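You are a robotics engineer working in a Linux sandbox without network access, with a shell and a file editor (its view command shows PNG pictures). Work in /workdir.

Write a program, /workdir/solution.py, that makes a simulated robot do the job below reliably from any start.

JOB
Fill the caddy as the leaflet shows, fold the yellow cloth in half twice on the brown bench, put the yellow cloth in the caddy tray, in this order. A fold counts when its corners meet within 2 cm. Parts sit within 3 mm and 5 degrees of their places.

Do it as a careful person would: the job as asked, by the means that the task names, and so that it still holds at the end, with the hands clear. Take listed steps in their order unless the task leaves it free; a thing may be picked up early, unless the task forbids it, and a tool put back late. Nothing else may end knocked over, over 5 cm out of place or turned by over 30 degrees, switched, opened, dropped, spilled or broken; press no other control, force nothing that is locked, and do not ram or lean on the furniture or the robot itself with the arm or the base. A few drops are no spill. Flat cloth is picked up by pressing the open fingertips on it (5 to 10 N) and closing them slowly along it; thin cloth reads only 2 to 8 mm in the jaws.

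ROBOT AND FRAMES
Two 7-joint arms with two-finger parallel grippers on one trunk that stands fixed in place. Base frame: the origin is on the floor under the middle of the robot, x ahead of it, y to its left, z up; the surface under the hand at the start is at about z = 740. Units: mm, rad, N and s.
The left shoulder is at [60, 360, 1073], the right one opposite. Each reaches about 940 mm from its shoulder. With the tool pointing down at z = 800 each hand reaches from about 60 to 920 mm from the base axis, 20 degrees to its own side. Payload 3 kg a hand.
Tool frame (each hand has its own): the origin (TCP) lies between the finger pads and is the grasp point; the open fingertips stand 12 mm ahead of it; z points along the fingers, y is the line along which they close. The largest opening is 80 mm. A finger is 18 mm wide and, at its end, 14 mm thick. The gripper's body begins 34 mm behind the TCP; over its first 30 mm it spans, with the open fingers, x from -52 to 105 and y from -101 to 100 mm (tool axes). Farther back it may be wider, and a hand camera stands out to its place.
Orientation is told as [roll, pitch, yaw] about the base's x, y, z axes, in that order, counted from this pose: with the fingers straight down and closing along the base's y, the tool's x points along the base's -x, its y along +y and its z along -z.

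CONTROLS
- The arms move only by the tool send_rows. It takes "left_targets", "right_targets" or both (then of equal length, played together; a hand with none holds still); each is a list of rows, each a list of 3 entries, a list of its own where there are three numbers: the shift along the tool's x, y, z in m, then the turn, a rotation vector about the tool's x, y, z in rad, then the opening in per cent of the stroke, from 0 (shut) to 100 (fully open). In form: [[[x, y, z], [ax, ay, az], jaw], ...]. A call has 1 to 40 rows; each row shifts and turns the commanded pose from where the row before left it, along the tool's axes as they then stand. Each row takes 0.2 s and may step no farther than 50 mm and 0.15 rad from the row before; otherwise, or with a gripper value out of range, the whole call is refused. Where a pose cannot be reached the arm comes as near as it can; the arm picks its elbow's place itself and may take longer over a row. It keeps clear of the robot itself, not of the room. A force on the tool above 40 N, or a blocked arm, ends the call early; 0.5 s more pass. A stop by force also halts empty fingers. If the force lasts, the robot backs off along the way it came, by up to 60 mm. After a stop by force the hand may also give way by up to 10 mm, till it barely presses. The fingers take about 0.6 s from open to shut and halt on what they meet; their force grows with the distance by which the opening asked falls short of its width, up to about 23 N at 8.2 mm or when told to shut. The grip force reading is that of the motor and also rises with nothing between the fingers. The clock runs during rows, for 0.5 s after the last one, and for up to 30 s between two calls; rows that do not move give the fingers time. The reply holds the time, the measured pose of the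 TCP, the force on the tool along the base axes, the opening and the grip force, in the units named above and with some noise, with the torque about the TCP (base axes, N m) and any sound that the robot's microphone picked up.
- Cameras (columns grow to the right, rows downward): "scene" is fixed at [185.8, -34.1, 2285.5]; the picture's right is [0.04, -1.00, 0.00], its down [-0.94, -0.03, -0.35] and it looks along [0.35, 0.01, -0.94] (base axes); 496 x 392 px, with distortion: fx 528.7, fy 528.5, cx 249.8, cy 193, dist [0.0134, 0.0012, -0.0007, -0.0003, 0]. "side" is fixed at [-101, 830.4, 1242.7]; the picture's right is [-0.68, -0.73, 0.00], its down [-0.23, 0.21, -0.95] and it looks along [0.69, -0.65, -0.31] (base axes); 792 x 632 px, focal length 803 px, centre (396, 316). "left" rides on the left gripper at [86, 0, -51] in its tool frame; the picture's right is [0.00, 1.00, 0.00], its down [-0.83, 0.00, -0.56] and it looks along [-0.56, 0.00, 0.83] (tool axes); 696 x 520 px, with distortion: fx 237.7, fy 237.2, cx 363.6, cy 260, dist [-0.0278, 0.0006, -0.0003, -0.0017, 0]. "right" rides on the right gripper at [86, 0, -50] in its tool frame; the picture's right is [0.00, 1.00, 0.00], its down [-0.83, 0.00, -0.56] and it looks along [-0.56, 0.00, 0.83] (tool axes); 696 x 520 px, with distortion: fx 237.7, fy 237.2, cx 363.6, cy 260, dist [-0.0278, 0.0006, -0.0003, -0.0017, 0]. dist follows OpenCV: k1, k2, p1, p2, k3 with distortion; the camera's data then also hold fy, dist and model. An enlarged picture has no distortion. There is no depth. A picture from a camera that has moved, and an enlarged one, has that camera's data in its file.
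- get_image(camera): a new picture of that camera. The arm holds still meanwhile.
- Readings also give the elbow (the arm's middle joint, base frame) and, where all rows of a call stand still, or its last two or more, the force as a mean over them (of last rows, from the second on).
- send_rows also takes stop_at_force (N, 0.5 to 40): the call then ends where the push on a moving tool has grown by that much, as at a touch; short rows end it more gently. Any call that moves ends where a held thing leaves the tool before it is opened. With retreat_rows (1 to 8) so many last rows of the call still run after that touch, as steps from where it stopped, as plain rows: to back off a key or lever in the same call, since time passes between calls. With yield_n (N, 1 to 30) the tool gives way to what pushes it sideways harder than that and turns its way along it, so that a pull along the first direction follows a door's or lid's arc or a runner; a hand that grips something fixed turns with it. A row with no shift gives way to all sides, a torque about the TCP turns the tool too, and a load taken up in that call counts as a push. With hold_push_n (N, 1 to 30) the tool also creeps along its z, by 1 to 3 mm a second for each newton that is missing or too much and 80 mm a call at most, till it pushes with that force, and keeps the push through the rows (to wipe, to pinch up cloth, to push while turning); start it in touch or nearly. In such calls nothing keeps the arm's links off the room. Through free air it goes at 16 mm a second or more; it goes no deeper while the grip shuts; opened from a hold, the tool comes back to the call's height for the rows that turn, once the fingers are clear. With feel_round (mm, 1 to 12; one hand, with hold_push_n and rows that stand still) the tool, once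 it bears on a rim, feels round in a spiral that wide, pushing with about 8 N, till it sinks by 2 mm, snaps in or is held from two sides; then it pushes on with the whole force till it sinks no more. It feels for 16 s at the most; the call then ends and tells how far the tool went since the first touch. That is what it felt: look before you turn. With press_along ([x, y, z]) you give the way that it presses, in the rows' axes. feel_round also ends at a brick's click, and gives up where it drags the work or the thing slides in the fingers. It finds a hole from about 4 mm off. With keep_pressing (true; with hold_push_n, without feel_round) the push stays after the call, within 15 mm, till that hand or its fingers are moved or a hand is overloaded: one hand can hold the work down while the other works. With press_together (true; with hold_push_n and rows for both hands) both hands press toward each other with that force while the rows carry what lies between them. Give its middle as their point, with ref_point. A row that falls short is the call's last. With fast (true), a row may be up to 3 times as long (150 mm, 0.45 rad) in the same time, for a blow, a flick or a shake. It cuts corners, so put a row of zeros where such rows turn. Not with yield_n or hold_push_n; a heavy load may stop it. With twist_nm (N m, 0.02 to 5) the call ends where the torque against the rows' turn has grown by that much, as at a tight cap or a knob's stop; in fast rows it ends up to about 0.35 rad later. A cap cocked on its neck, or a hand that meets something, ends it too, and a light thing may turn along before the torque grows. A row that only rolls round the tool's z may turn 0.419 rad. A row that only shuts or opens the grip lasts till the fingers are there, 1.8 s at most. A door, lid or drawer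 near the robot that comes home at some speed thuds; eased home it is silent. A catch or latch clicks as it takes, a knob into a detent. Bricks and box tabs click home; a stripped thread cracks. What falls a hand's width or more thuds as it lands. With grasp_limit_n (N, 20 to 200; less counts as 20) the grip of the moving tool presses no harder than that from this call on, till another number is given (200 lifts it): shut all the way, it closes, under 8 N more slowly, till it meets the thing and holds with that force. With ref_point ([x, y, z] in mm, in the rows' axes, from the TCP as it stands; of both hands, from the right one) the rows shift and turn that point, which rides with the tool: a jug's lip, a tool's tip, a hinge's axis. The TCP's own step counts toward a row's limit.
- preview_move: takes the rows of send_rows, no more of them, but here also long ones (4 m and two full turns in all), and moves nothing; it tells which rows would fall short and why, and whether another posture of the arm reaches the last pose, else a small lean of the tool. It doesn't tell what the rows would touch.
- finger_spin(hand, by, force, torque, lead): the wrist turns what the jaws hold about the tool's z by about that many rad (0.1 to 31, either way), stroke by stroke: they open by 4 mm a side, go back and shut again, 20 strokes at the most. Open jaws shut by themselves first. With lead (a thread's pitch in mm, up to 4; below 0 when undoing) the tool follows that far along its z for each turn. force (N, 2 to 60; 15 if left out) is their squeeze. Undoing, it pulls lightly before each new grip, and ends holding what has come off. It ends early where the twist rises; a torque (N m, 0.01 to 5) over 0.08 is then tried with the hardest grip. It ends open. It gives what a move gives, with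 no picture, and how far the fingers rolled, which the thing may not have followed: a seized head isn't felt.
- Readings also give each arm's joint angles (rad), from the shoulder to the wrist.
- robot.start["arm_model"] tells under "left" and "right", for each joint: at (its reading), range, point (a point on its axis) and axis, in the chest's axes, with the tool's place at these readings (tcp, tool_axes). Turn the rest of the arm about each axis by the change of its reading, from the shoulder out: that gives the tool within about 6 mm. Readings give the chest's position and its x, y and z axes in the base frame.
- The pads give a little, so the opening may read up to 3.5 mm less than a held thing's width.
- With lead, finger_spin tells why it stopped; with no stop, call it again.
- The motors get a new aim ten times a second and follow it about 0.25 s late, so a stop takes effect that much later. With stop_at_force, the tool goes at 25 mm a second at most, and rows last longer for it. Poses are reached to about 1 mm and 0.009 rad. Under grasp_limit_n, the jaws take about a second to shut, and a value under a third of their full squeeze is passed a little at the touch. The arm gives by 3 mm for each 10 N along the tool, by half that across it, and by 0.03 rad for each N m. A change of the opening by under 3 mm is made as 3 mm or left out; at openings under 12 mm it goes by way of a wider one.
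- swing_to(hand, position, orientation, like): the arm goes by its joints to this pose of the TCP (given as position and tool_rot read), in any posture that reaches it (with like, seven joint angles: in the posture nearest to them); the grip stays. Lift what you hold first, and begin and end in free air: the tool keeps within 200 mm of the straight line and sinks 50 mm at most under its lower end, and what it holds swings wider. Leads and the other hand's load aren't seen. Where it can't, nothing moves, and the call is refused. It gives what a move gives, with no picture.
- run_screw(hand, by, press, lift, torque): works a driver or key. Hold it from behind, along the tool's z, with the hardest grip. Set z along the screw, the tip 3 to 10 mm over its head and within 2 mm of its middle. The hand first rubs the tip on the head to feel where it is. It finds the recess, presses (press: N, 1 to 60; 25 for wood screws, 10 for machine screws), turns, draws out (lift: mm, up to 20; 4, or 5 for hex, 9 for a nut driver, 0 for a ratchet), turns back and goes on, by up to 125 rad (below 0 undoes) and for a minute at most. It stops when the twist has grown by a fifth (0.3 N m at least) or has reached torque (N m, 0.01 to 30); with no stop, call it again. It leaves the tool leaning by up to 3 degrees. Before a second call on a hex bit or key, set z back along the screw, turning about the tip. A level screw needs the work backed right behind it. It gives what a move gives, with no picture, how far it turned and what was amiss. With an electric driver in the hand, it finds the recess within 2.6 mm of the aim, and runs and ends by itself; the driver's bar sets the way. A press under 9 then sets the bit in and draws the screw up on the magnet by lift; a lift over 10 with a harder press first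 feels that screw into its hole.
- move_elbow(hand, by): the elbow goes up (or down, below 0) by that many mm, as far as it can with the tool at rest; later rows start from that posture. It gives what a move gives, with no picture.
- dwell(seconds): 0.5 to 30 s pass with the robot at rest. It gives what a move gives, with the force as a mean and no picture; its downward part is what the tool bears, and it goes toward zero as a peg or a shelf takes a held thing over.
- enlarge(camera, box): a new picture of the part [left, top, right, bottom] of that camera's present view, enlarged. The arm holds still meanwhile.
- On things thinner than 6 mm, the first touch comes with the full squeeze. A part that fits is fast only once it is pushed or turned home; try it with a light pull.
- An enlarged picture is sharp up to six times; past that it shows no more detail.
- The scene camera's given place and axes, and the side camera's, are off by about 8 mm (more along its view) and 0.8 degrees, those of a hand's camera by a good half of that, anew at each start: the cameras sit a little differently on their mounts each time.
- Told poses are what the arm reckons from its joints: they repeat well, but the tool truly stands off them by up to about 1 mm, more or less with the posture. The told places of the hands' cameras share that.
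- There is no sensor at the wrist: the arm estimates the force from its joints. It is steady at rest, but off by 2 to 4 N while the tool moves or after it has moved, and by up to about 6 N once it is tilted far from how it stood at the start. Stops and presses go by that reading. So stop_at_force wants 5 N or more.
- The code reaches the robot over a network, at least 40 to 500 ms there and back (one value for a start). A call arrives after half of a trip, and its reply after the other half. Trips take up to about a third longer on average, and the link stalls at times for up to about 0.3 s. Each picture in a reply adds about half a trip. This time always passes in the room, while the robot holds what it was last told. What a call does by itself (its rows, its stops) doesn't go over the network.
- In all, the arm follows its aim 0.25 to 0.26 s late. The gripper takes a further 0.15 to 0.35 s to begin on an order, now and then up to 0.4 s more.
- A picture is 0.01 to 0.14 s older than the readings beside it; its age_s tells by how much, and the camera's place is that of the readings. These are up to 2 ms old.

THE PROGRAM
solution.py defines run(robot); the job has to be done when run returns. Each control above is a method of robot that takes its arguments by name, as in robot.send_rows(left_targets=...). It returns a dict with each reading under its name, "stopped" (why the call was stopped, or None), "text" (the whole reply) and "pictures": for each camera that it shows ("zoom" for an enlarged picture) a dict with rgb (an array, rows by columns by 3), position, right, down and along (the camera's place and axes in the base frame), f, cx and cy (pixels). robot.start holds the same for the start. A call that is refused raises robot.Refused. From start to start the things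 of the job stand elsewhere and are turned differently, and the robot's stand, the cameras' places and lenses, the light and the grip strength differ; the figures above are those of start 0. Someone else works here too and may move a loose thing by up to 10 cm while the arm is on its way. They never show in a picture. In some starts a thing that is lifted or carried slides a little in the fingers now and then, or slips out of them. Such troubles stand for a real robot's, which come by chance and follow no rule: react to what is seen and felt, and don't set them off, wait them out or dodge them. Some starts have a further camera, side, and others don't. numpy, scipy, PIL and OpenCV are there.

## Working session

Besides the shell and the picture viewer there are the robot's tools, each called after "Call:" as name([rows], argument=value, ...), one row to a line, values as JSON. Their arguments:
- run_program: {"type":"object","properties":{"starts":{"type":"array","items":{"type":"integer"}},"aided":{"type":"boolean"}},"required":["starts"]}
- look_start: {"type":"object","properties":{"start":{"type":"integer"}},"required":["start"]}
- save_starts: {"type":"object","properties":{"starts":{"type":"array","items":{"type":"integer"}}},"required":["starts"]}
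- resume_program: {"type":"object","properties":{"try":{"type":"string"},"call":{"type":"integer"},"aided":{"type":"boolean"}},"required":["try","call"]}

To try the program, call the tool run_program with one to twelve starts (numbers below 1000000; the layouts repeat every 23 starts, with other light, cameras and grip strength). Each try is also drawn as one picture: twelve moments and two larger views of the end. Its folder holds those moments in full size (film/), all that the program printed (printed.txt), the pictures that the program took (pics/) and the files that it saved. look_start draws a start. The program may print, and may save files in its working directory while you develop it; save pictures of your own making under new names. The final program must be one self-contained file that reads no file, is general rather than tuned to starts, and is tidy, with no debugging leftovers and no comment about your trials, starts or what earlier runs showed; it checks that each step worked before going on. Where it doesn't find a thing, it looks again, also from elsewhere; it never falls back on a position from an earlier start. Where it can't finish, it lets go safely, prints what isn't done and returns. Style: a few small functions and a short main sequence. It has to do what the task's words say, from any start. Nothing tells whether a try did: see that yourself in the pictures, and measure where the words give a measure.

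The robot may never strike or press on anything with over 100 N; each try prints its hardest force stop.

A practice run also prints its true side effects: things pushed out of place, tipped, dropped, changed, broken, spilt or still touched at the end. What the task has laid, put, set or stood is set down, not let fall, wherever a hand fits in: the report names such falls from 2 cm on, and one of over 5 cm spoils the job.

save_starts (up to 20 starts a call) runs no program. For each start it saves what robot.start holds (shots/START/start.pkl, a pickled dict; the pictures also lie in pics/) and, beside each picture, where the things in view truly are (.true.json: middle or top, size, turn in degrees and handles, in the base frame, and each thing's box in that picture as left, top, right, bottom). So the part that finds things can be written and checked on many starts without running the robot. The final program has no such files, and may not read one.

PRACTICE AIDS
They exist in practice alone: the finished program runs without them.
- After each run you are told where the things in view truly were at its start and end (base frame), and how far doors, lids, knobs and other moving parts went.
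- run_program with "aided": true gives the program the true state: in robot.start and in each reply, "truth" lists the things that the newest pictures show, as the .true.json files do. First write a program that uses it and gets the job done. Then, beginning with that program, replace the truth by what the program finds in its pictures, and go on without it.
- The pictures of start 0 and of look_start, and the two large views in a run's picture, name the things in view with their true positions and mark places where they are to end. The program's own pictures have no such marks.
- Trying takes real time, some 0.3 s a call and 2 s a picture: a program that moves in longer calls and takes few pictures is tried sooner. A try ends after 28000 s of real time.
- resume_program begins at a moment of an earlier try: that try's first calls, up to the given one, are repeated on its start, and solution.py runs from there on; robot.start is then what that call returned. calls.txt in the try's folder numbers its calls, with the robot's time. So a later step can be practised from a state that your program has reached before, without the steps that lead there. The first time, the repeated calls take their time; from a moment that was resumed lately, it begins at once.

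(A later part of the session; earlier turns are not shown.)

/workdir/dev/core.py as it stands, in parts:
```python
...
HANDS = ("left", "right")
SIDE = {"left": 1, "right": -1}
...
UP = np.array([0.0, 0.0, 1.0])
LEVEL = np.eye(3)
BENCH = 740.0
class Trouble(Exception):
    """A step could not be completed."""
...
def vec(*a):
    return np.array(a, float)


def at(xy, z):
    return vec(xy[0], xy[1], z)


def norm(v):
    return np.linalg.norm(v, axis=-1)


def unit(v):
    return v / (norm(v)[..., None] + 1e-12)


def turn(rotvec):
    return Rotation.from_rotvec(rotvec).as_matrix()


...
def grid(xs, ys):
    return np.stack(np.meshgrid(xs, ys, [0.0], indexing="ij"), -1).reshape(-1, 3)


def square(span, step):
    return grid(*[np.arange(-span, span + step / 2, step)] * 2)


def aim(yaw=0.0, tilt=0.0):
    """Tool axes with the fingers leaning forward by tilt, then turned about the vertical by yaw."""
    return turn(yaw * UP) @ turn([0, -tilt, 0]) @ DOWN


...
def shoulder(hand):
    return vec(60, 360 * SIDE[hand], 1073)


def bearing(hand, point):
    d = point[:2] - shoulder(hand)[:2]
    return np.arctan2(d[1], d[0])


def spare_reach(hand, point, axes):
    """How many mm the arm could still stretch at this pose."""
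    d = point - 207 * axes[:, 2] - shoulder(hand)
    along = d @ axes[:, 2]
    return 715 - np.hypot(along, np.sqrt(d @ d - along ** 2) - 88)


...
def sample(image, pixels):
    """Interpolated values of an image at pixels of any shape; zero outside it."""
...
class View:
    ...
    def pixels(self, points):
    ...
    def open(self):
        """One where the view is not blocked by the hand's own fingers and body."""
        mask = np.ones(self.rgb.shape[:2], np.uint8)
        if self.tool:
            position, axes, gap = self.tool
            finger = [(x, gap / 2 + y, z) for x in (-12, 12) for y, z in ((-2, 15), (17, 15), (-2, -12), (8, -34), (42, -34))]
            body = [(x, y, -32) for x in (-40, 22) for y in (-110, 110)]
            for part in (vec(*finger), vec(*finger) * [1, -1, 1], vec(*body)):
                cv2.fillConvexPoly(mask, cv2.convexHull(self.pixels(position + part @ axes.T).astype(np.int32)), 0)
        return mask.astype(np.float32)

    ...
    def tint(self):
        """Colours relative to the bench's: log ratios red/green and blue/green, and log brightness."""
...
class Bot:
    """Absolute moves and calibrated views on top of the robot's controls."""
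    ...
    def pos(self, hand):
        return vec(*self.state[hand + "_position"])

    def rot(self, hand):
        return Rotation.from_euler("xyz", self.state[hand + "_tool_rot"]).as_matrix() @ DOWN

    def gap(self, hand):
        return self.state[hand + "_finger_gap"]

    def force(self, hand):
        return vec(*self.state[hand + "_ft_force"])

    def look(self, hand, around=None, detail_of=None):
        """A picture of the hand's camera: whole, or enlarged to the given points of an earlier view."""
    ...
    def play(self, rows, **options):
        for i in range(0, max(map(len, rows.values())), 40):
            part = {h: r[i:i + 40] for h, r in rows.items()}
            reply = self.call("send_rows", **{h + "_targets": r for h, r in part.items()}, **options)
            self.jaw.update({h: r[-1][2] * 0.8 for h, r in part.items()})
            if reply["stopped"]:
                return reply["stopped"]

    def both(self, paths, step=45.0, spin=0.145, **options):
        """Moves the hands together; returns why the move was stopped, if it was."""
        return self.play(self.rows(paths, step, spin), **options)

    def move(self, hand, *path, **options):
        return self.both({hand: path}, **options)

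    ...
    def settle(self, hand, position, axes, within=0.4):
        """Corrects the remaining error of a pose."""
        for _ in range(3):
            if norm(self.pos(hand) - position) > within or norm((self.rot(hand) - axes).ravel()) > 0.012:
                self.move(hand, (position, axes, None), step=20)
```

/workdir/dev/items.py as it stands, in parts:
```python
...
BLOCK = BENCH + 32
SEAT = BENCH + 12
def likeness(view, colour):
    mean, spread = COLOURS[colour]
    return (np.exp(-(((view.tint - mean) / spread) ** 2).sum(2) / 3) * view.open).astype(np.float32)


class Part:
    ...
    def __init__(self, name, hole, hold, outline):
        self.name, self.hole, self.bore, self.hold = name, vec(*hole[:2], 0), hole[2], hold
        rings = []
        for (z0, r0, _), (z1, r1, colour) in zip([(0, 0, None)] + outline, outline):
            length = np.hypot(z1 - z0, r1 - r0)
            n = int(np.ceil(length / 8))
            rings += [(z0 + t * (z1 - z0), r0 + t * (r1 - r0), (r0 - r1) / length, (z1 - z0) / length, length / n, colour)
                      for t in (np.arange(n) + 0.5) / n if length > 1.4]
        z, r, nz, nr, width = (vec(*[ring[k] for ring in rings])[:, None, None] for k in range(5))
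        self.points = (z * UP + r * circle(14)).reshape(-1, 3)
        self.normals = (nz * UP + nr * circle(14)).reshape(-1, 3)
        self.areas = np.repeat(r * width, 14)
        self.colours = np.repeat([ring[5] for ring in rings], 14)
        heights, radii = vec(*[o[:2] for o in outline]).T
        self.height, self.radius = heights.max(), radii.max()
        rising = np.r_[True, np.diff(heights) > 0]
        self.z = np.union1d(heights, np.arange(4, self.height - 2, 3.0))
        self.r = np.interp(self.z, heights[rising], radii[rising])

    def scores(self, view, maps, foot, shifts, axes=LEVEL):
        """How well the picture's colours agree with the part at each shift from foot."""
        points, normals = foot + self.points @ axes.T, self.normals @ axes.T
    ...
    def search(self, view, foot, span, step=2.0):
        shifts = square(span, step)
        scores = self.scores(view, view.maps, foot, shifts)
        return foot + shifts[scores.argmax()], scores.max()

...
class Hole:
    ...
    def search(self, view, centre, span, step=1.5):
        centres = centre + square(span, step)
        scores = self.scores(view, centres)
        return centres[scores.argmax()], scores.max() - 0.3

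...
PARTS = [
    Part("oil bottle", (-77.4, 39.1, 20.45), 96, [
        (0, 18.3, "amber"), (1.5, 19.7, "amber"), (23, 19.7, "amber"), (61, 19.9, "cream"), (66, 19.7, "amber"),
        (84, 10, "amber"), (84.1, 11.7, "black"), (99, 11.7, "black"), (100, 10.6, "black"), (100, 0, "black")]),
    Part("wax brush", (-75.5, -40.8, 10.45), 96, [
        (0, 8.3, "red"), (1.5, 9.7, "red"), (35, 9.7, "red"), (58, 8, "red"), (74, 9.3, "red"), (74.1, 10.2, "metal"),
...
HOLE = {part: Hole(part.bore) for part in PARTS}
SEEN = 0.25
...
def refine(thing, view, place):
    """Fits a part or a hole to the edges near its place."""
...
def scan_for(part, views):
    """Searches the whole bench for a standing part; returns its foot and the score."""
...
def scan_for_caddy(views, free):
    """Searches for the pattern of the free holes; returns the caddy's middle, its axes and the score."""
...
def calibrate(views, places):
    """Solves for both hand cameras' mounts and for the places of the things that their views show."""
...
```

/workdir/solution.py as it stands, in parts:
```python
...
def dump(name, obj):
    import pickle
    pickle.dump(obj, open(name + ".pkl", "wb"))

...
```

View /workdir/dev/m.png

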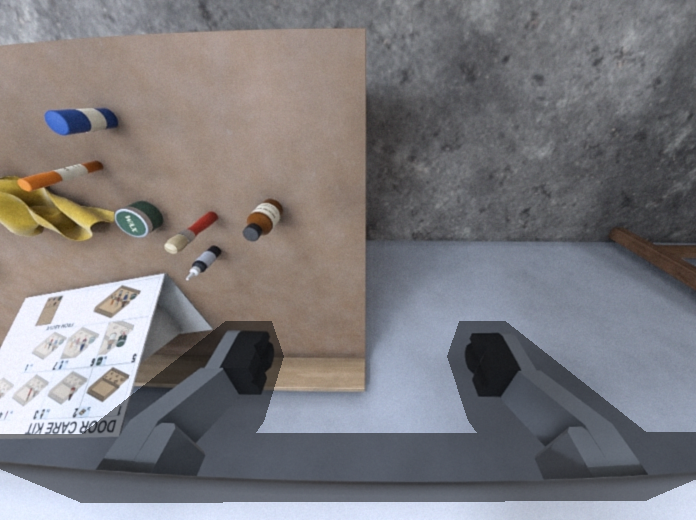

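```bash
cd /workdir; python3 - <<'E'
s=open('/workdir/dev/core.py').read()
s=s.replace("body = [(x, y, -32) for x in (-40, 22) for y in (-110, 110)]","body = [(x, y, z) for x, z in ((-40, -32), (22, -32), (22, -60)) for y in (-110, 110)]")
open('/workdir/dev/core.py','w').write(s)
E
cat > dev/fill.py <<'E'


# ---------------------------------------------------------------- what is where

class Scene:
    """The last seen places: the parts' feet, the caddy, and points on the cloth and the leaflet."""

    def __init__(self):
        self.feet, self.seated = {}, []
        self.caddy, self.caddy_axes = None, LEVEL
        self.clutter = np.zeros((0, 3))

    def hole(self, part):
        return self.caddy + self.caddy_axes @ part.hole

    def caddy_points(self):
        top = grid(np.linspace(-170, 170, 18), np.linspace(-125, 125, 14))
        return self.caddy + (top + 13 * UP * (top[:, :1] > -55)) @ self.caddy_axes.T

    def obstacles(self, without=None):
        """Balls (x, y, z, radius) that fill the standing parts and the clutter."""
        balls = [np.column_stack([foot + p.z[::2, None] * UP, p.r[::2]]) for p, foot in self.feet.items() if p is not without]
        return np.vstack(balls + [np.column_stack([self.clutter, np.full(len(self.clutter), -6)])])


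def yellow(view):
    return ((view.tint[..., 1] < -0.27) & (view.tint[..., 0] < 0.02 - 0.12 * view.tint[..., 1])).astype(np.float32)


def find_clutter(views):
    """Points on the heaped cloth and on the leaning leaflet."""
    ground = grid(np.arange(530, 1100, 12), np.arange(-900, 900, 12)) + BENCH * UP
    points = []
    for view in views:
        cloth = cv2.erode(yellow(view), np.ones((3, 3)))
        near = ground[norm((ground - view.eye)[:, :2]) < 420]
        points += [near[sample(cloth, view.pixels(near + 25 * UP)) > 0.5] + h * UP for h in (20, 50)]
        white = cv2.erode((likeness(view, "white") > 0.3).astype(np.float32), np.ones((5, 5)))
        sheet = ground[(sample(white, view.pixels(ground)) > 0.5) & (ground[:, 0] > 880) & (np.abs(ground[:, 1] - view.eye[1]) < 350)]
        if len(sheet) > 20:
            points.append(sheet + 1.5 * (sheet[:, :1] - np.percentile(sheet[:, 0], 3)) * UP)
    return np.vstack(points)


def viewpoint(hand, target, yaw, height, back=0.0):
    """A reachable pose from which the hand's camera has the target in the open part of its picture."""
    axes = aim(yaw)
    position = at(target, height) - back * turn(yaw * UP)[:, 0]
    while spare_reach(hand, position, axes) < 25:
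        position += 10 * unit(at(shoulder(hand) - position, 0))
    return position, axes, 80


def parked(hand):
    return vec(470, 540 * SIDE[hand], 1060), aim(), 80


def look_with_both(bot, poses):
    bot.both({h: [poses[h], poses[h]] for h in HANDS})
    return [bot.look(h) for h in HANDS]


def survey(bot, scene):
    """Finds the parts that are still loose, the caddy, and the clutter; looks from more places if need be."""
    loose = [p for p in PARTS if p not in scene.seated]
    views, found, caddy = [], {p: (None, -1.0) for p in loose}, (None, None, -1.0)
    for x, left, right, z in ((670, 380, -400, 1100), (600, 130, -200, 1130), (680, 560, -560, 1020), (720, 230, -170, 1000)):
        new = look_with_both(bot, {"left": (vec(x, left, z), aim(), 80), "right": (vec(x, right, z), aim(), 80)})
        views += new
        found = {p: max(found[p], scan_for(p, new), key=lambda f: f[1]) for p in loose}
        if loose:
            caddy = max(caddy, scan_for_caddy(new, loose), key=lambda c: c[2])
        if len(views) > 2 and caddy[2] > SEEN and all(score > SEEN + 0.1 for _, score in found.values()):
            break
    log("survey", len(views), {p.name: (f[0].round(), round(f[1], 2)) for p, f in found.items()}, caddy[0], caddy[2])
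    if caddy[2] < SEEN:
        raise Trouble("the caddy was not found")
    scene.caddy, scene.caddy_axes = caddy[:2]
    scene.feet = {p: at(scene.hole(p), SEAT) for p in scene.seated}
    scene.feet.update({p: foot for p, (foot, score) in found.items() if score > SEEN})
    scene.clutter = find_clutter(views)
    return views


def align_caddy(scene, holes):
    """Fits the caddy's pose to measured holes {part: centre}."""
    seen, model = vec(*holes.values()), vec(*[p.hole for p in holes])
    if len(holes) > 1:
        a, b = model - model.mean(0), seen - seen.mean(0)
        scene.caddy_axes = turn(np.arctan2(np.cross(a, b)[:, 2].sum(), (a * b).sum()) * UP)
    scene.caddy = seen.mean(0) - scene.caddy_axes @ model.mean(0)


def calibrate_cameras(bot, scene, views):
    """Views the parts and the holes from several sides and corrects the hand cameras' told places."""
    targets = {"left": np.median(list(scene.feet.values()), axis=0), "right": np.mean([scene.hole(p) for p in PARTS], 0)}
    for turned, height, back in ((1.0, 0, 30), (0.0, -30, 0), (-1.1, 0, 30)):
        views = views + look_with_both(bot, {
            h: viewpoint(h, targets[h], turned * SIDE[h], height + (975 if h == "left" else 930), back - 40 * (h == "right")) for h in HANDS})
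    bot.mount, where = calibrate(views, {**scene.feet, **{HOLE[p]: scene.hole(p) for p in PARTS}})
    scene.feet = {p: where[p] for p in scene.feet}
    align_caddy(scene, {p: where[HOLE[p]] for p in PARTS})
    log("mount", bot.mount, scene.caddy, scene.caddy_axes[1, 0], {p.name: f.round(1) for p, f in scene.feet.items()})


# ---------------------------------------------------------------- choosing grips

# Boxes round the gripper's body, its camera and the wrist, in tool axes with y mirrored.
HULL = vec(((-52, 0, -110), (40, 103, -34)), ((40, 0, -110), (105, 26, -38)), ((100, 0, -115), (130, 26, -66)), ((-56, 0, -270), (56, 56, -100)))
TILTS = np.radians([0, 8, 15, 22, 28, 33, 37, 41, -12, -24, -34, -42])


def clearance(position, axes, boxes, balls):
    q = (balls[:, :3] - position) @ axes
    q[:, 1] = np.abs(q[:, 1])
    return (norm(np.maximum(np.maximum(boxes[:, :1] - q, q - boxes[:, 1:]), 0)) - balls[:, 3]).min(initial=100)


def best_yaw(hand, scene, part, foot, tilt, opening):
    """The yaw with the most room for holding the part at this foot and tilt, and its merit (about mm of room)."""
    position = foot + part.hold * UP
    balls, caddy = scene.obstacles(part), np.column_stack([scene.caddy_points(), np.zeros(18 * 14)])
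    balls, caddy = (b[norm(b[:, :3] - position) < 260] for b in (balls, caddy))
    y = opening / 2
    fingers = vec(((-10, 0, -14), (10, y + 15, 12)), ((-12, 0, -34), (12, y + 40, -10)))
    best = 0.0, -100.0
    for off in np.radians(np.arange(-90, 191, 10)):
        yaw = bearing(hand, position) - SIDE[hand] * off
        axes = aim(yaw, tilt)
        reach = spare_reach(hand, position, axes)
        if reach < 0 or abs(yaw + 0.9 * SIDE[hand]) > 3.0:
            continue
        camera = position + axes @ vec(105, 0, -38)
        room = min(clearance(position, axes, np.vstack([HULL, fingers]), balls), clearance(position, axes, HULL, caddy),
                   camera[2] - BENCH + 4 if camera[0] > 480 else 100, 24)
        merit = room - 2.5 * abs(off) - 0.3 * max(0, 25 - reach) - 8 * abs(tilt) * abs(np.sin(off))
        best = max(best, (yaw, merit), key=lambda b: b[1])
    return best


def plan_carry(hand, scene, part, goal):
    """(merit, hand, tilt, yaw at the part, yaw at the goal) for carrying the part upright to the goal."""
    plans = [(-100.0, hand, 0, 0, 0)]
    for tilt in TILTS:
        there, merit = best_yaw(hand, scene, part, goal, tilt, part.width + 12)
        if merit > plans[0][0]:
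            here, merit_here = best_yaw(hand, scene, part, scene.feet[part], tilt, part.opening)
            plans.append((min(merit, merit_here) + 0.1 * max(merit, merit_here) - 4 * abs(tilt - 0.15), hand, tilt, here, there))
    return max(plans, key=lambda p: p[0])


def relay_spots(scene, part):
    """Free places on the bench that both hands reach, the best first."""
    spots = grid(np.arange(575, 760, 20), np.arange(-240, 260, 20)) + BENCH * UP
    things = np.vstack([scene.obstacles(part)[:, :3], scene.caddy_points()])
    room = norm((spots[:, None] - things)[..., :2]).min(1) - part.radius
    far = np.maximum(*[norm((spots - shoulder(h))[:, :2]) for h in HANDS])
    merit = np.minimum(room, 90) - 0.6 * np.maximum(far - 740, 0) - 0.02 * far - 1000 * (room < 25)
    return spots[np.argsort(-merit)[:13:4]]


def plan_step(scene, part):
    """The next carry for a part: into its hole, or to where the other hand can take it on."""
    seat = at(scene.hole(part), SEAT)
    direct = max((plan_carry(h, scene, part, seat) for h in HANDS), key=lambda p: p[0])
    if direct[0] > 9:
        return direct, seat
    relay = max(((plan_carry(h, scene, part, spot), spot) for spot in relay_spots(scene, part) for h in HANDS), key=lambda p: p[0][0])
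    plan, goal = (direct, seat) if direct[0] > 2 and (direct[0] > relay[0][0] - 3 or norm(relay[1] - scene.feet[part]) < 90) else relay
    if plan[0] < -15:
        raise Trouble(f"the {part.name} cannot be reached")
    return plan, goal


# ---------------------------------------------------------------- filling the caddy

CARRY = BENCH + 148


def other(hand):
    return HANDS[hand == "left"]


def go(bot, hand, *path):
    """Moves one hand along a path while the other one stays out of the way."""
    paths = {hand: path}
    if norm(bot.pos(other(hand)) - parked(other(hand))[0]) > 20:
        paths[other(hand)] = [parked(other(hand))]
    stopped = bot.both(paths)
    if stopped or norm(bot.pos(hand) - path[-1][0]) > 8:
        raise Trouble(f"the {hand} hand did not get there: {stopped}")


def spot_part(bot, hand, part, foot):
    """Measures a standing part from where the hand is; None if it is not there."""
    view = bot.look(hand)
    found, score = part.search(view, foot, 24, 3)
    if score < SEEN:
        found, score = part.search(view, foot, 120, 5)
    log("spot", part.name, found, round(score, 2))
    if score < SEEN:
        return None
    found = refine(part, view, part.search(view, found, 5, 1)[0])
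    return refine(part, bot.look(hand, found + vec(*[square(part.radius + 8, 2 * part.radius + 16) + z * UP for z in (0, part.height)]).reshape(-1, 3), view), found)


def pick(bot, scene, part, hand, axes):
    """Grips a standing part. Returns its foot in tool axes, or None if it is not where it was planned for."""
    foot = scene.feet[part]
    above = at(foot, max(BENCH + 165 + 60 * max(axes[2, 0] * -1, 0), foot[2] + part.hold + 60))
    high = max(bot.pos(hand)[2], above[2])
    go(bot, hand, (at(bot.pos(hand), high), None, None), (above, axes, part.opening), (above, axes, None))
    seen = spot_part(bot, hand, part, foot)
    if seen is None:
        del scene.feet[part]
        return None
    scene.feet[part] = seen
    log("seen", part.name, seen.round(1), tr(bot, part))
    if norm(seen - foot) > 15:
        return None
    grip = seen + part.hold * UP
    go(bot, hand, (at(grip, above[2]), axes, None), (grip + 8 * UP, axes, None), (grip, axes, None))
    bot.settle(hand, grip, axes, 1.0)
    bot.grip(hand, 0)
    log("gripped", bot.gap(hand), bot.pos(hand) - grip, bot.force(hand), tr(bot, part))
    return bot.rot(hand).T @ (seen - bot.pos(hand))


def carry(bot, scene, part, plan, goal):
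    _, hand, tilt, here, there = plan
    log("plan", part.name, np.round(plan[0], 1), hand, np.degrees(plan[2:]).round(), goal)
    held = pick(bot, scene, part, hand, aim(here, tilt))
    if held is None:
        return
    v = bot.look(hand)
    axes = aim(there, tilt)
    into = goal[2] == SEAT
    top = BLOCK if into else BENCH
    go(bot, hand, (at(bot.pos(hand), CARRY + part.hold), None, None), (at(goal, CARRY) - axes @ held, axes, None),
       (at(goal, top + 25) - axes @ held, axes, None), (at(goal, top + 24) - axes @ held, axes, None))
    view = bot.look(hand)
    log("hover", bot.gap(hand), (bot.pos(hand) + bot.rot(hand) @ held).round(1), tr(bot, part))
    if into:
        found, score = HOLE[part].search(view, scene.hole(part), 12)
        zoom = bot.look(hand, np.vstack([found + square(part.radius + 8, 2 * part.radius + 16), bot.pos(hand)]), view)
        found = refine(HOLE[part], zoom, found)
        log("hole", found.round(1), round(score, 2), (found - scene.hole(part)).round(1))
        goal = at(found, SEAT)
    near = at(goal, top + 3) - axes @ held
    bot.move(hand, (near, axes, None), step=12)
    bot.settle(hand, near, axes)
    log("near", (bot.pos(hand) - near).round(1), bot.force(hand))
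    stopped = bot.move(hand, (goal - 3 * UP - axes @ held, axes, None), step=5, stop_at_force=6)
    rest = (bot.pos(hand) + bot.rot(hand) @ held - goal)
    log("down", bool(stopped), rest.round(1), bot.force(hand), tr(bot, part))
    if into and rest[2] > 8:
        bot.play({hand: [[[0, 0, 0], [0, 0, 0], 0]] * 2}, hold_push_n=9, feel_round=4, press_along=(-bot.rot(hand)[2]).tolist())
        rest = (bot.pos(hand) + bot.rot(hand) @ held - goal)
        log("felt", bot.state["text"].splitlines()[-1], bot.state["time_s"], rest.round(1), bot.force(hand), tr(bot, part))
    bot.grip(hand, part.width + 12)
    go(bot, hand, (at(bot.pos(hand), BENCH + 190), None, None))
    log("left", tr(bot, part))
    scene.feet[part] = goal
    if into:
        scene.seated.append(part)


def fill_caddy(bot, scene):
    calibrate_cameras(bot, scene, survey(bot, scene))
    for part in PARTS:
        for _ in range(6):
            if part not in scene.feet:
                survey(bot, scene)
            if part in scene.feet:
                carry(bot, scene, part, *plan_step(scene, part))
            if part in scene.seated:
                break
E
python3 - <<'E'
s=open('/workdir/dev/items.py').read()
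s=s.replace("""        self.r = np.interp(self.z, heights[rising], radii[rising])
""","""        self.r = np.interp(self.z, heights[rising], radii[rising])
        self.width = 2 * self.r[np.abs(self.z - hold) < 11].max()
        self.opening = min(80, self.width + 24)
""")
open('/workdir/dev/items.py','w').write(s)
E
cat > dev/dbg.py <<'E'


# ---- dev only
import pickle, traceback, time
LOG = []
VIEWS = []
BOT = [None]
np.set_printoptions(suppress=True, linewidth=200, precision=2)


def log(*a):
    LOG.append(f"[{BOT[0].state['time_s']:.0f} c{BOT[0].calls}] " + " ".join(str(x) for x in a).replace("array", "").replace("np.float64", "").replace("np.float32", ""))
    open("log.txt", "w").write("\n".join(LOG) + "\n")


def truth(bot, key):
    for t in bot.state.get("truth") or []:
        if t["name"].endswith(key):
            return t


def tr(bot, part):
    t = truth(bot, part.name.split()[-1])
    return t and f"TRUE {t['centre']} tilt {t['tilt']} z {t['foot_top_z']}"


def trc(bot):
    t = truth(bot, "cloth")
    return t and f"TRUE {[[int(x) for x in c] for c in t['own_corners']]} open {t['lies_open']} top {t['top_z']}"


_call, _look, _init = Bot.call, Bot.look, Bot.__init__


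def call_(self, name, **args):
    r = _call(self, name, **args)
    self.calls += 1
    if r.get("stopped") and "as much as was asked" not in r["stopped"]:
        log("STOPPED", r["stopped"][:200])
    return r


def look_(self, *a, **k):
    v = _look(self, *a, **k)
    pic = dict(v.picture)
    pic["rgb"] = cv2.imencode(".png", pic["rgb"])[1]
    VIEWS.append(dict(pic=pic, hand=v.hand, tool=v.tool, mount=self.mount.get(v.hand), truth=self.state.get("truth"), call=self.calls, t=self.state["time_s"]))
    return v


def init_(self, robot):
    self.calls = 0
    BOT[0] = self
    _init(self, robot)


Bot.call, Bot.look, Bot.__init__ = call_, look_, init_
_run = run


def run(robot):
    t0 = time.time()
    try:
        _run(robot)
    except Exception:
        log(traceback.format_exc())
        print(traceback.format_exc()[-300:])
    log("real", round(time.time() - t0))
    pickle.dump(VIEWS, open("views.pkl", "wb"))
E
cat > dev/e3.py <<'E'


def run(robot):
    bot, scene = Bot(robot), Scene()
    fill_caddy(bot, scene)
    bot.look("right")
E
cat dev/core.py dev/items.py dev/fill.py dev/e3.py dev/dbg.py > solution.py
cat > dev/t2.py <<'E'
import json,time
exec(open('dev/core.py').read()+open('dev/items.py').read()+open('dev/fill.py').read())
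for s in range(23):
    T={t['name'].split()[-1]:t for t in json.load(open(f'shots/{s}/pics/000_scene.true.json'))['things']}
    sc=Scene(); sc.caddy=at(T['caddy']['centre'],BLOCK); sc.feet={p:at(T[p.name.split()[-1]]['centre'],BENCH) for p in PARTS}
    g=grid(np.arange(-55,56,12),np.arange(-130,131,12))+at(T['cloth']['centre'],BENCH); sc.clutter=np.vstack([g+20*UP,g+50*UP])
    t0=time.time(); o=[]
    for p in PARTS:
        for k in range(3):
            pl,goal=plan_step(sc,p); sc.feet[p]=goal
            o.append(f"{p.name.split()[-1][:3] if k==0 else '>'}{pl[1][0].upper()}{pl[0]:.0f}/{np.degrees(pl[2]):.0f}"+('f' if max(abs(pl[3]),abs(pl[4]))>2 else ''))
            if goal[2]==SEAT: break
    print(s,*o,f"{time.time()-t0:.0f}s")
E
python3 dev/t2.py
```

```text
0 botR26/15 bruR21/28 penL25/8 >R20/-24 tinL21/22 stiL26/8 >R17/28 pufL26/8 >R17/41 3s
1 botL26/8 bruL17/8 penL26/8 >R21/28 tinL25/22 stiL10/37 pufL25/-12 >R20/41 3s
2 botR26/8 bruL26/8 >R24/0 penL26/8 >R20/-24 tinL25/28 stiL23/-24 >R17/37 pufR19/41 3s
3 botR26/8 bruR11/37 penR18/22 tinR14/15 stiR16/37 pufR18/41 1s
4 botL13/0 >R26/8 bruR24/0 penR19/22 tinR24/28 stiL26/8 >R16/37 pufR18/41 2s
5 botL26/8 >R26/8 bruL23/-12 >R24/0 penR19/22 tinL25/28 >R23/28 stiR16/37 pufL26/8 >R18/41 3s
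6 botL26/8 >R26/8 bruL25/8 >R24/0 penR18/22 tinR23/28 stiR16/37 pufR9/33 2s
7 botR23/41 bruL24/0 >R24/0 penL26/8 >R21/-24 tinL9/-42f >R24/28 stiR16/37 pufR18/41 3s
8 botR22/22 bruL26/8 >R24/0 penR19/-24 tinR24/28 stiR16/37 pufL26/15 >R18/41 2s
9 botL25/28 >R26/8 bruL26/8 >R24/0 penL26/8 >R20/-24 tinL25/28 stiR17/37 pufR19/41 3s
10 botL24/22 bruL26/8 >R24/8 penL26/8 >R20/22 tinR22/28 stiL10/41 pufR20/41 2s
11 botL25/22 bruL26/8 >R24/8 penL26/8 >R20/22 tinL24/22 stiL11/41 pufL26/8 >R20/41 3s
12 botR24/22 bruR23/8 penR17/33 tinL19/28 stiL26/8 >R17/37 pufL26/8 >R19/41 2s
13 botL20/0 bruL16/8 penL26/8 >R21/28 tinL25/22 stiL12/28 pufL26/8 >R20/41 3s
14 botR26/8 bruL26/8 >R24/0 penR20/22 tinL25/28 stiR16/37 pufL19/41 >R19/41 2s
15 botL20/15 bruL26/8 >R24/8 penL26/8 >R20/22 tinL25/28 stiL10/41 pufL26/8 >R20/41 3s
16 botR24/28 bruL26/8 >R24/0 penR20/22 tinL25/28 stiL26/8 >R17/37 pufL25/22 >R19/41 3s
17 botL25/22 bruL25/8 >R24/8 penL26/8 >R20/22 tinL25/28 stiR6/22 pufL26/8 >R20/41 5s
18 botR14/41 bruR21/15 penR19/-24 tinR17/15 stiR14/37 pufR13/41 1s
19 botL21/28 bruL26/8 >R24/8 penL24/0 >R20/-24 tinL23/22 stiR17/28 pufL26/8 >R17/41 3s
20 botR25/22 bruL26/8 >R24/0 penR19/22 tinL26/8 >R24/28 stiR16/37 pufL20/41 >R18/41 3s
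21 botL22/15 bruL25/15 >R24/8 penR18/15 tinL25/28 stiL11/41 pufR20/41 2s
22 botL23/15 bruL26/15 >R24/8 penL26/8 >R20/22 tinL25/28 stiR19/37 pufL26/8 >R20/41 3s
```

```bash
cd /workdir; python3 - <<'E'
s=open('/workdir/dev/fill.py').read()
s=s.replace("""        room = min(clearance(position, axes, np.vstack([HULL, fingers]), balls), clearance(position, axes, HULL, caddy),
                   camera[2] - BENCH + 4 if camera[0] > 480 else 100, 24)
        merit = room - 2.5""","""        room = min(clearance(position, axes, np.vstack([HULL, fingers]), balls), clearance(position, axes, HULL, caddy),
                   camera[2] - BENCH + 4 if camera[0] > 480 else 100, 30)
        merit = min(room, 9 + 0.25 * room) - 2.5""")
s=s.replace("- 4 * abs(tilt - 0.15)","- 7 * abs(tilt - 0.15)").replace("if direct[0] > 9:","if direct[0] > 5:").replace("if direct[0] > 2 and","if direct[0] > 0 and").replace("0.3 * max(0, 25 - reach)","0.3 * max(0, 20 - reach)")
open('/workdir/dev/fill.py','w').write(s)
E
python3 dev/t2.py | head -12; cat dev/core.py dev/items.py dev/fill.py dev/e3.py dev/dbg.py > solution.py
```

```text
0 botR17/15 bruR11/28 penL16/8 >R9/22 tinL14/22 stiL18/8 >R12/28 pufL18/8 >R9/33 3s
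1 botL18/8 bruL13/15 penL17/0 >R11/22 tinL15/22 stiL9/37 >R11/22 pufL16/8 >R10/28 4s
2 botR18/8 bruL18/8 >R14/8 penL18/8 >R9/-24 tinL15/22 stiL12/-12 >R13/22 pufR8/28 3s
3 botR18/8 bruR5/41 penR8/22 tinR11/15 stiR11/22 pufR7/28 1s
4 botL10/0 >R18/8 bruR15/0 penR9/22 tinR13/28 stiL18/8 >R11/22 pufR7/28 2s
5 botL18/8 >R18/8 bruL13/-12 >R15/0 penR9/22 tinL15/28 >R13/28 stiR11/22 pufL18/8 >R7/28 3s
6 botL17/8 >R18/8 bruL16/8 >R15/0 penR8/15 tinR13/28 stiR11/22 pufR7/28 2s
7 botR13/41 bruL14/0 >R15/0 penL18/8 >R10/-24 tinL1/37 >R13/33 stiR11/22 pufR7/28 3s
8 botR14/22 bruL18/8 >R15/0 penR10/-12 tinR13/28 stiR11/22 pufL17/15 >R7/28 2s
9 botL16/8 >R18/8 bruL18/8 >R14/8 penL17/0 >R9/-24 tinL15/22 stiR13/22 pufR8/28 3s
10 botL16/15 bruL18/8 >R15/8 penL18/8 >R10/15 tinL14/15 stiL6/28 pufR10/28 2s
11 botL16/22 bruL18/8 >R15/8 penL18/8 >R10/15 tinL15/22 stiL7/28 pufL18/8 >R10/28 3s
```

Call:
run_program(starts=[0,1,3,7], aided=true)

```text
start 0: the program ran to its end; ended at 287 s after 156 calls; force stops 0; side effects: none; picture: runs/006_start0/film.png
truly, at the start (base frame, mm): door oil bottle middle [622.0, 206.0, 790.0], turned 21.0 degrees; round wax brush middle [636.0, 292.0, 800.0], turned -100.0 degrees; touch-up pen middle [712.0, 299.0, 796.0], turned -69.0 degrees; small wax tin middle [884.0, 330.0, 761.0], turned 20.0 degrees; filler stick middle [683.0, 347.0, 779.0], turned 173.0 degrees; lock graphite puffer middle [798.0, 406.0, 788.0], turned -1.0 degrees; yellow cloth middle [791.0, 4.0, 765.0], its own corners [[752.0, -11.0, 741.0], [830.0, -107.0, 746.0], [752.0, -44.0, 779.0], [753.0, 143.0, 741.0]], 20% lying open; brown bench top [871.0, 0.0, 740.0], turned -90.0 degrees; caddy tray top [790.0, -320.0, 748.0], turned -90.0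 degrees; plywood caddy middle [730.0, -320.0, 762.0], turned -90.0 degrees
truly, at the end (base frame, mm): door oil bottle middle [649.0, -280.0, 798.0], turned -16.0 degrees; round wax brush middle [652.0, -360.0, 808.0], turned -108.0 degrees; touch-up pen middle [653.0, -422.0, 804.0], turned -59.0 degrees; small wax tin middle [591.0, -233.0, 779.0], turned -24.0 degrees; filler stick middle [589.0, -326.0, 787.0], turned 107.0 degrees; lock graphite puffer middle [632.0, -403.0, 783.0], turned -84.0 degrees; yellow cloth middle [791.0, 4.0, 765.0], its own corners [[752.0, -11.0, 741.0], [830.0, -107.0, 746.0], [752.0, -44.0, 779.0], [753.0, 143.0, 741.0]], 20% lying open; brown bench top [871.0, 0.0, 740.0], turned -90.0 degrees; caddy tray top [787.0, -319.0, 748.0], turned -90.0 degrees; plywood caddy middle [727.0, -319.0, 762.0], turned -90.0 degrees

start 1: the program ran to its end; ended at 268 s after 158 calls; force stops 0; side effects: none; picture: runs/006_start1/film.png
truly, at the start (base frame, mm): door oil bottle middle [587.0, 335.0, 790.0], turned 36.0 degrees; round wax brush middle [849.0, 415.0, 800.0], turned -83.0 degrees; touch-up pen middle [739.0, 313.0, 796.0], turned -101.0 degrees; small wax tin middle [785.0, 642.0, 761.0], turned 128.0 degrees; filler stick middle [945.0, 463.0, 779.0], turned -108.0 degrees; lock graphite puffer middle [665.0, 331.0, 788.0], turned -121.0 degrees; yellow cloth middle [746.0, 227.0, 760.0], its own corners [[691.0, 232.0, 741.0], [744.0, 120.0, 741.0], [753.0, 212.0, 796.0], [802.0, 356.0, 741.0]], 25% lying open; brown bench top [871.0, 150.0, 740.0], turned -90.0 degrees; caddy tray top [790.0, -170.0, 748.0], turned -90.0 degrees; plywood caddy middle [730.0, -170.0, 762.0], turned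 -90.0 degrees
truly, at the end (base frame, mm): door oil bottle middle [648.0, -129.0, 798.0], turned 1.0 degrees; round wax brush middle [651.0, -209.0, 808.0], turned -140.0 degrees; touch-up pen middle [652.0, -273.0, 804.0], turned -90.0 degrees; small wax tin middle [593.0, -85.0, 780.0], turned 48.0 degrees; filler stick middle [587.0, -176.0, 787.0], turned 177.0 degrees; lock graphite puffer middle [629.0, -254.0, 780.0], turned 94.0 degrees; yellow cloth middle [746.0, 227.0, 760.0], its own corners [[691.0, 232.0, 741.0], [744.0, 120.0, 741.0], [753.0, 212.0, 796.0], [802.0, 356.0, 741.0]], 25% lying open; brown bench top [871.0, 150.0, 740.0], turned -90.0 degrees; caddy tray top [786.0, -169.0, 748.0], turned -89.0 degrees; plywood caddy middle [726.0, -169.0, 762.0], turned -89.0 degrees

start 3: the program ran to its end; ended at 216 s after 114 calls; force stops 0; side effects: none; picture: runs/006_start3/film.png
truly, at the start (base frame, mm): door oil bottle middle [695.0, 53.0, 790.0], turned -146.0 degrees; round wax brush middle [807.0, 117.0, 800.0], turned -95.0 degrees; touch-up pen middle [716.0, 190.0, 796.0], turned -69.0 degrees; small wax tin middle [614.0, 143.0, 761.0], turned -130.0 degrees; filler stick middle [587.0, 46.0, 779.0], turned 30.0 degrees; lock graphite puffer middle [621.0, 292.0, 788.0], turned -128.0 degrees; yellow cloth middle [761.0, -119.0, 761.0], its own corners [[713.0, -96.0, 741.0], [705.0, -219.0, 743.0], [727.0, -140.0, 796.0], [818.0, 14.0, 741.0]], 23% lying open; brown bench top [871.0, -150.0, 740.0], turned -90.0 degrees; caddy tray top [790.0, -470.0, 748.0], turned -90.0 degrees; plywood caddy middle [730.0, -470.0, 762.0], turned -90.0 degrees
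truly, at the end (base frame, mm): door oil bottle middle [669.0, -430.0, 802.0], turned -162.0 degrees; round wax brush middle [707.0, -496.0, 784.0], turned -18.0 degrees; touch-up pen middle [654.0, -573.0, 804.0], turned -38.0 degrees; small wax tin middle [597.0, -384.0, 778.0], turned 166.0 degrees; filler stick middle [591.0, -474.0, 787.0], turned -10.0 degrees; lock graphite puffer middle [629.0, -555.0, 780.0], turned -90.0 degrees; yellow cloth middle [761.0, -119.0, 761.0], its own corners [[713.0, -96.0, 741.0], [705.0, -219.0, 743.0], [727.0, -140.0, 796.0], [818.0, 14.0, 741.0]], 23% lying open; brown bench top [871.0, -150.0, 740.0], turned -90.0 degrees; caddy tray top [790.0, -470.0, 748.0], turned -90.0 degrees; plywood caddy middle [730.0, -470.0, 762.0], turned -90.0 degrees

start 7: the program ran to its end; ended at 269 s after 154 calls; force stops 1, the hardest at 53 N; side effects: none; picture: runs/006_start7/film.png
truly, at the start (base frame, mm): door oil bottle middle [708.0, 239.0, 790.0], turned -61.0 degrees; round wax brush middle [823.0, 245.0, 800.0], turned -53.0 degrees; touch-up pen middle [794.0, 165.0, 796.0], turned -64.0 degrees; small wax tin middle [932.0, 228.0, 761.0], turned 172.0 degrees; filler stick middle [565.0, 262.0, 779.0], turned -127.0 degrees; lock graphite puffer middle [663.0, 86.0, 788.0], turned 143.0 degrees; yellow cloth middle [796.0, -79.0, 766.0], its own corners [[746.0, -61.0, 747.0], [756.0, -187.0, 741.0], [731.0, -101.0, 759.0], [780.0, 44.0, 741.0]], 20% lying open; brown bench top [871.0, -150.0, 740.0], turned -90.0 degrees; caddy tray top [790.0, -470.0, 748.0], turned -90.0 degrees; plywood caddy middle [730.0, -470.0, 762.0], turned -90.0 degrees
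truly, at the end (base frame, mm): door oil bottle middle [669.0, -431.0, 802.0], turned -96.0 degrees; round wax brush middle [653.0, -510.0, 808.0], turned 162.0 degrees; touch-up pen middle [654.0, -573.0, 804.0], turned -174.0 degrees; small wax tin middle [545.0, -73.0, 761.0], turned -173.0 degrees; filler stick middle [591.0, -475.0, 787.0], turned -180.0 degrees; lock graphite puffer middle [590.0, -555.0, 796.0], turned 119.0 degrees; yellow cloth middle [796.0, -79.0, 766.0], its own corners [[746.0, -61.0, 747.0], [756.0, -187.0, 741.0], [731.0, -101.0, 759.0], [780.0, 44.0, 741.0]], 20% lying open; brown bench top [871.0, -150.0, 740.0], turned -90.0 degrees; caddy tray top [789.0, -470.0, 748.0], turned -90.0 degrees; plywood caddy middle [729.0, -470.0, 762.0], turned -90.0 degrees
```

```bash
cd /workdir; grep -v -e " spot " runs/006_start3/log.txt | cut -c1-260; echo; grep -A22 "plan wax tin" runs/006_start7/log.txt | cut -c1-230 | head -26; tail -1 runs/006_start7/log.txt
```

```text
[8 c6] survey 4 {'oil bottle': (([696.,  50., 740.]), (0.55)), 'wax brush': (([805., 115., 740.]), (0.47)), 'touch-up pen': (([715., 190., 740.]), (0.6)), 'wax tin': (([613., 141., 740.]), (0.56)), 'filler stick': (([585.,  45., 740.]), (0.7)), 'graphite puffe
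[21 c15] mount {'left': ([ 1.02, -0.31,  1.08, -0.  ,  0.  , -0.  ]), 'right': ([-3.46,  4.34, -3.8 , -0.  ,  0.  , -0.  ])} [ 729.47 -469.19  772.  ] 0.0009214933779325448 {'oil bottle': ([695.9,  51.9, 740. ]), 'wax brush': ([809.4, 116.3, 740. ]), 'touch-up
[21 c15] plan oil bottle 18.1 right [ 8. 33. -7.] [ 652.03 -430.17  752.  ]
[32 c18] seen oil bottle [696.1  54.8 740. ] TRUE [695.0, 53.0, 790.0] tilt 0 z [740.0, 840.0]
[36 c20] gripped 23.3 [ 0.62 -0.07  0.2 ] [-0.1  0.1 -0.4] TRUE [695.0, 54.0, 790.0] tilt 0 z [740.0, 840.0]
[40 c23] hover 23.3 [ 651.9 -429.6  795.2] TRUE [650.0, -430.0, 846.0] tilt 0 z [796.0, 896.0]
[40 c24] hole [ 651.6 -429.5  772. ] 0.42 [-0.4  0.6  0. ]
[44 c28] near [-0.2 -0.1 -0.7] [ 0.3  0.6 -2.3]
[46 c29] down True [ 0.2  0.1 15.4] [-0.2 -1.  -1.7] TRUE [649.0, -430.0, 818.0] tilt 1 z [767.0, 868.0]
[63 c30] felt chest axes: [[1.0, 0.0, 0.0001], [0.0, 1.0, 0.0], [-0.0001, 0.0, 1.0]] 63.2 [ 7.5  1.5 10.9] [ 1.5 -3.6  6.2] TRUE [651.0, -428.0, 816.0] tilt 11 z [763.0, 869.0]
[66 c32] left TRUE [669.0, -430.0, 802.0] tilt 45 z [750.0, 854.0]
[66 c32] plan wax brush 5.4 right [41. 52. 36.] [ 654.01 -510.06  752.  ]
[70 c35] seen wax brush [805.9 116.8 740. ] TRUE [807.0, 117.0, 800.0] tilt 0 z [740.0, 861.0]
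[75 c38] gripped 21.3 [ 0.07 -0.08  0.1 ] [-0.1  1.  -0.8] TRUE [807.0, 118.0, 801.0] tilt 1 z [740.0, 861.0]
[80 c41] hover 21.2 [ 654.8 -508.8  793.1] TRUE [656.0, -509.0, 854.0] tilt 0 z [793.0, 915.0]
[80 c42] hole [ 650.4 -511.9  772. ] 0.7 [-3.6 -1.9  0. ]
[84 c46] near [ 0.1 -0.1 -0.1] [ 0.   0.3 -1.5]
[86 c47] down True [-0.5  0.3 15.7] [-0.1  0.8  0. ] TRUE [651.0, -511.0, 828.0] tilt 0 z [768.0, 889.0]
[103 c48] felt chest axes: [[1.0, 0.0, 0.0002], [0.0, 1.0, -0.0002], [-0.0002, 0.0002, 1.0]] 103.1 [ 1.   3.8 10.6] [-0.2 -0.1  8.9] TRUE [651.0, -508.0, 828.0] tilt 1 z [768.0, 889.0]
[106 c50] left TRUE [707.0, -496.0, 784.0] tilt 119 z [743.0, 825.0]
[106 c50] plan touch-up pen 8.0 right [22. 50. 80.] [ 653.96 -573.06  752.  ]
[110 c53] seen touch-up pen [715.5 190.5 740. ] TRUE [716.0, 190.0, 796.0] tilt 0 z [740.0, 852.0]
[114 c55] gripped 16.6 [ 0.44 -0.16  0.1 ] [-1.3 -0.5  0.7] TRUE [716.0, 190.0, 796.0] tilt 0 z [740.0, 852.0]
[120 c58] hover 16.6 [ 654.8 -573.5  795.2] TRUE [656.0, -573.0, 851.0] tilt 0 z [795.0, 907.0]
[120 c59] hole [ 653.4 -574.2  772. ] 0.7 [-0.5 -1.2  0. ]
[122 c60] near [-0.1  0.2 -0.2] [-0.3  0.4  0.2]
[123 c61] down False [-0.6  0.5 -2.9] [ 0.7  1.2 -0.1] TRUE [654.0, -573.0, 805.0] tilt 0 z [749.0, 861.0]
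[126 c63] left TRUE [654.0, -573.0, 804.0] tilt 0 z [748.0, 860.0]
[126 c63] plan wax tin 11.3 right [ 15.  42. -23.] [ 594.19 -385.12  752.  ]
[130 c66] seen wax tin [613.5 143.2 740. ] TRUE [614.0, 143.0, 761.0] tilt 0 z [740.0, 783.0]
[134 c68] gripped 54.0 [-0.25  0.7   0.5 ] [-1.4  0.3 -0.8] TRUE [613.0, 144.0, 761.0] tilt 0 z [740.0, 783.0]
[139 c71] hover 53.7 [ 593.  -385.9  795.9] TRUE [593.0, -385.0, 811.0] tilt 0 z [790.0, 833.0]
[139 c72] hole [ 593.3 -383.5  772. ] 0.35 [-0.9  1.6  0. ]
[144 c76] near [-0.4 -0.2 -0.4] [-1.2  0.9 -1.3]
[145 c77] down True [-0.  -0.8 21.6] [-1.2  0.1 -0.6] TRUE [593.0, -383.0, 789.0] tilt 1 z [767.0, 811.0]
[150 c78] STOPPED stopped in row 2 (right hand): it sank and bears again, or is held from two sides; the commanded pose is now the measured one
[150 c78] felt stopped in row 2 (right hand): it sank and bears again, or is held from two sides; the commanded pose is now the measured one 150.5 [ 7.4 -5.1  9.4] [0.9 0.5 0.8] TRUE [598.0, -386.0, 779.0] tilt 26 z [747.0, 810.0]
[153 c80] left TRUE [597.0, -384.0, 778.0] tilt 24 z [745.0, 811.0]
[153 c80] plan filler stick 11.7 right [22. 38. -2.] [ 591.17 -475.02  752.  ]
[156 c83] seen filler stick [586.   46.8 740. ] TRUE [587.0, 46.0, 779.0] tilt 0 z [740.0, 818.0]
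[162 c87] gripped 27.9 [-0.36 -0.13  0.3 ] [-0.9 -0.4  0.3] TRUE [586.0, 47.0, 779.0] tilt 0 z [740.0, 818.0]
[167 c90] hover 27.9 [ 592.9 -474.6  793.8] TRUE [593.0, -475.0, 833.0] tilt 0 z [794.0, 872.0]
[167 c91] hole [ 589.3 -474.   772. ] 0.7 [-1.9  1.   0. ]
[171 c95] near [ 0.5 -0.8  0.9] [-0.8  0.4 -1. ]
[173 c96] down False [ 1.4  0.4 -2.9] [ 3.1  0.2 -1.1] TRUE [591.0, -474.0, 788.0] tilt 1 z [749.0, 828.0]
[175 c98] left TRUE [591.0, -474.0, 787.0] tilt 0 z [748.0, 826.0]
[175 c98] plan graphite puffer 7.3 right [28. 49. 20.] [ 591.05 -554.92  752.  ]
[181 c101] seen graphite puffer [620.2 291.7 740. ] TRUE [621.0, 292.0, 788.0] tilt 0 z [740.0, 836.0]
[186 c104] gripped 22.9 [-0.11 -0.17  0.4 ] [-0.2  0.6 -0.8] TRUE [620.0, 292.0, 788.0] tilt 0 z [740.0, 836.0]
[193 c107] hover 22.9 [ 591.9 -555.   798.5] TRUE [593.0, -554.0, 847.0] tilt 1 z [798.0, 895.0]
[193 c108] hole [ 588.6 -555.2  772. ] 0.7 [-2.5 -0.3  0. ]
[194 c109] near [-0.2 -0.2 -0.2] [-0.7  0.5 -1. ]
[196 c110] down True [ 0.2  0.2 15.8] [-1.8  0.3 -0.4] TRUE [589.0, -555.0, 816.0] tilt 1 z [768.0, 864.0]
[213 c111] felt chest axes: [[1.0, 0.0, 0.0001], [0.0, 1.0, -0.0002], [-0.0001, 0.0002, 1.0]] 213.1 [ 5.6  0.1 11.6] [1.4 3.3 5.6] TRUE [593.0, -555.0, 815.0] tilt 7 z [765.0, 864.0]
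[216 c113] left TRUE [629.0, -555.0, 780.0] tilt 90 z [764.0, 796.0]
[216 c114] real 318

[170 c92] plan wax tin 0.5 left [ 37.  -9. -15.] [575.   0. 740.]
[176 c94] spot wax tin [931.65 227.93 740.  ] 0.65
[176 c95] seen wax tin [932.7 227.5 740. ] TRUE [932.0, 228.0, 761.0] tilt 0 z [740.0, 783.0]
[182 c98] gripped 54.0 [0.53 0.22 0.3 ] [ 1.5  0.  -0.5] TRUE [931.0, 228.0, 761.0] tilt 0 z [740.0, 783.0]
[187 c101] hover 54.0 [573.9   0.7 764.6] TRUE [573.0, 2.0, 786.0] tilt 0 z [764.0, 808.0]
[192 c105] near [ 0.  -0.1 -0.5] [-0.4  1.1 -1.3]
[193 c106] down True [-0.2 -0.7  0.1] [-1.   0.8  0. ] TRUE [574.0, 0.0, 762.0] tilt 0 z [740.0, 783.0]
[196 c108] left TRUE [573.0, 1.0, 761.0] tilt 0 z [740.0, 783.0]
[196 c108] plan wax tin 12.6 right [ 33.  25. -13.] [ 594.19 -386.22  752.  ]
[202 c110] spot wax tin [572.   0. 740.] 0.7
[202 c111] seen wax tin [570.6  -0.8 740. ] TRUE [573.0, 1.0, 761.0] tilt 0 z [740.0, 783.0]
[207 c113] gripped 0.0 [ 0.41 -0.14  0.8 ] [-1.7 -0.4  1.7] TRUE [545.0, -73.0, 761.0] tilt 0 z [740.0, 783.0]
[212 c116] hover 0.0 [ 592.8 -386.5  796.1] TRUE [545.0, -73.0, 761.0] tilt 0 z [740.0, 783.0]
[212 c117] hole [ 590.  -384.5  772. ] 0.68 [-4.2  1.8  0. ]
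[215 c119] near [0.2 0.2 0.3] [-1.   0.2 -0.4]
[217 c120] down False [-0.1 -0.  -3.2] [-0.9  1.1  0.9] TRUE [545.0, -73.0, 761.0] tilt 0 z [740.0, 783.0]
[220 c122] left TRUE [545.0, -73.0, 761.0] tilt 0 z [740.0, 783.0]
[220 c122] plan filler stick 10.9 right [22. 51. -2.] [ 591.22 -476.12  752.  ]
[224 c124] spot filler stick [565.84 262.16 740.  ] 0.69
[224 c125] seen filler stick [564.6 261.5 740. ] TRUE [565.0, 262.0, 779.0] tilt 0 z [740.0, 818.0]
[229 c127] gripped 27.7 [ 0.13 -0.18 -0.1 ] [0.6 0.  2.3] TRUE [565.0, 263.0, 779.0] tilt 0 z [740.0, 818.0]
[236 c130] hover 27.7 [ 591.6 -476.   795.8] TRUE [593.0, -476.0, 835.0] tilt 0 z [796.0, 874.0]
[236 c131] hole [ 588.5 -475.4  772. ] 0.7 [-2.7  0.7  0. ]
[240 c135] near [ 0.2 -0.7 -0.2] [-0.4  0.2 -0.5]
[242 c136] down False [ 1.  1. -3.] [2.6 1.2 2.1] TRUE [591.0, -474.0, 788.0] tilt 0 z [749.0, 827.0]
[245 c138] left TRUE [591.0, -475.0, 787.0] tilt 0 z [748.0, 826.0]
[268 c154] real 376
```

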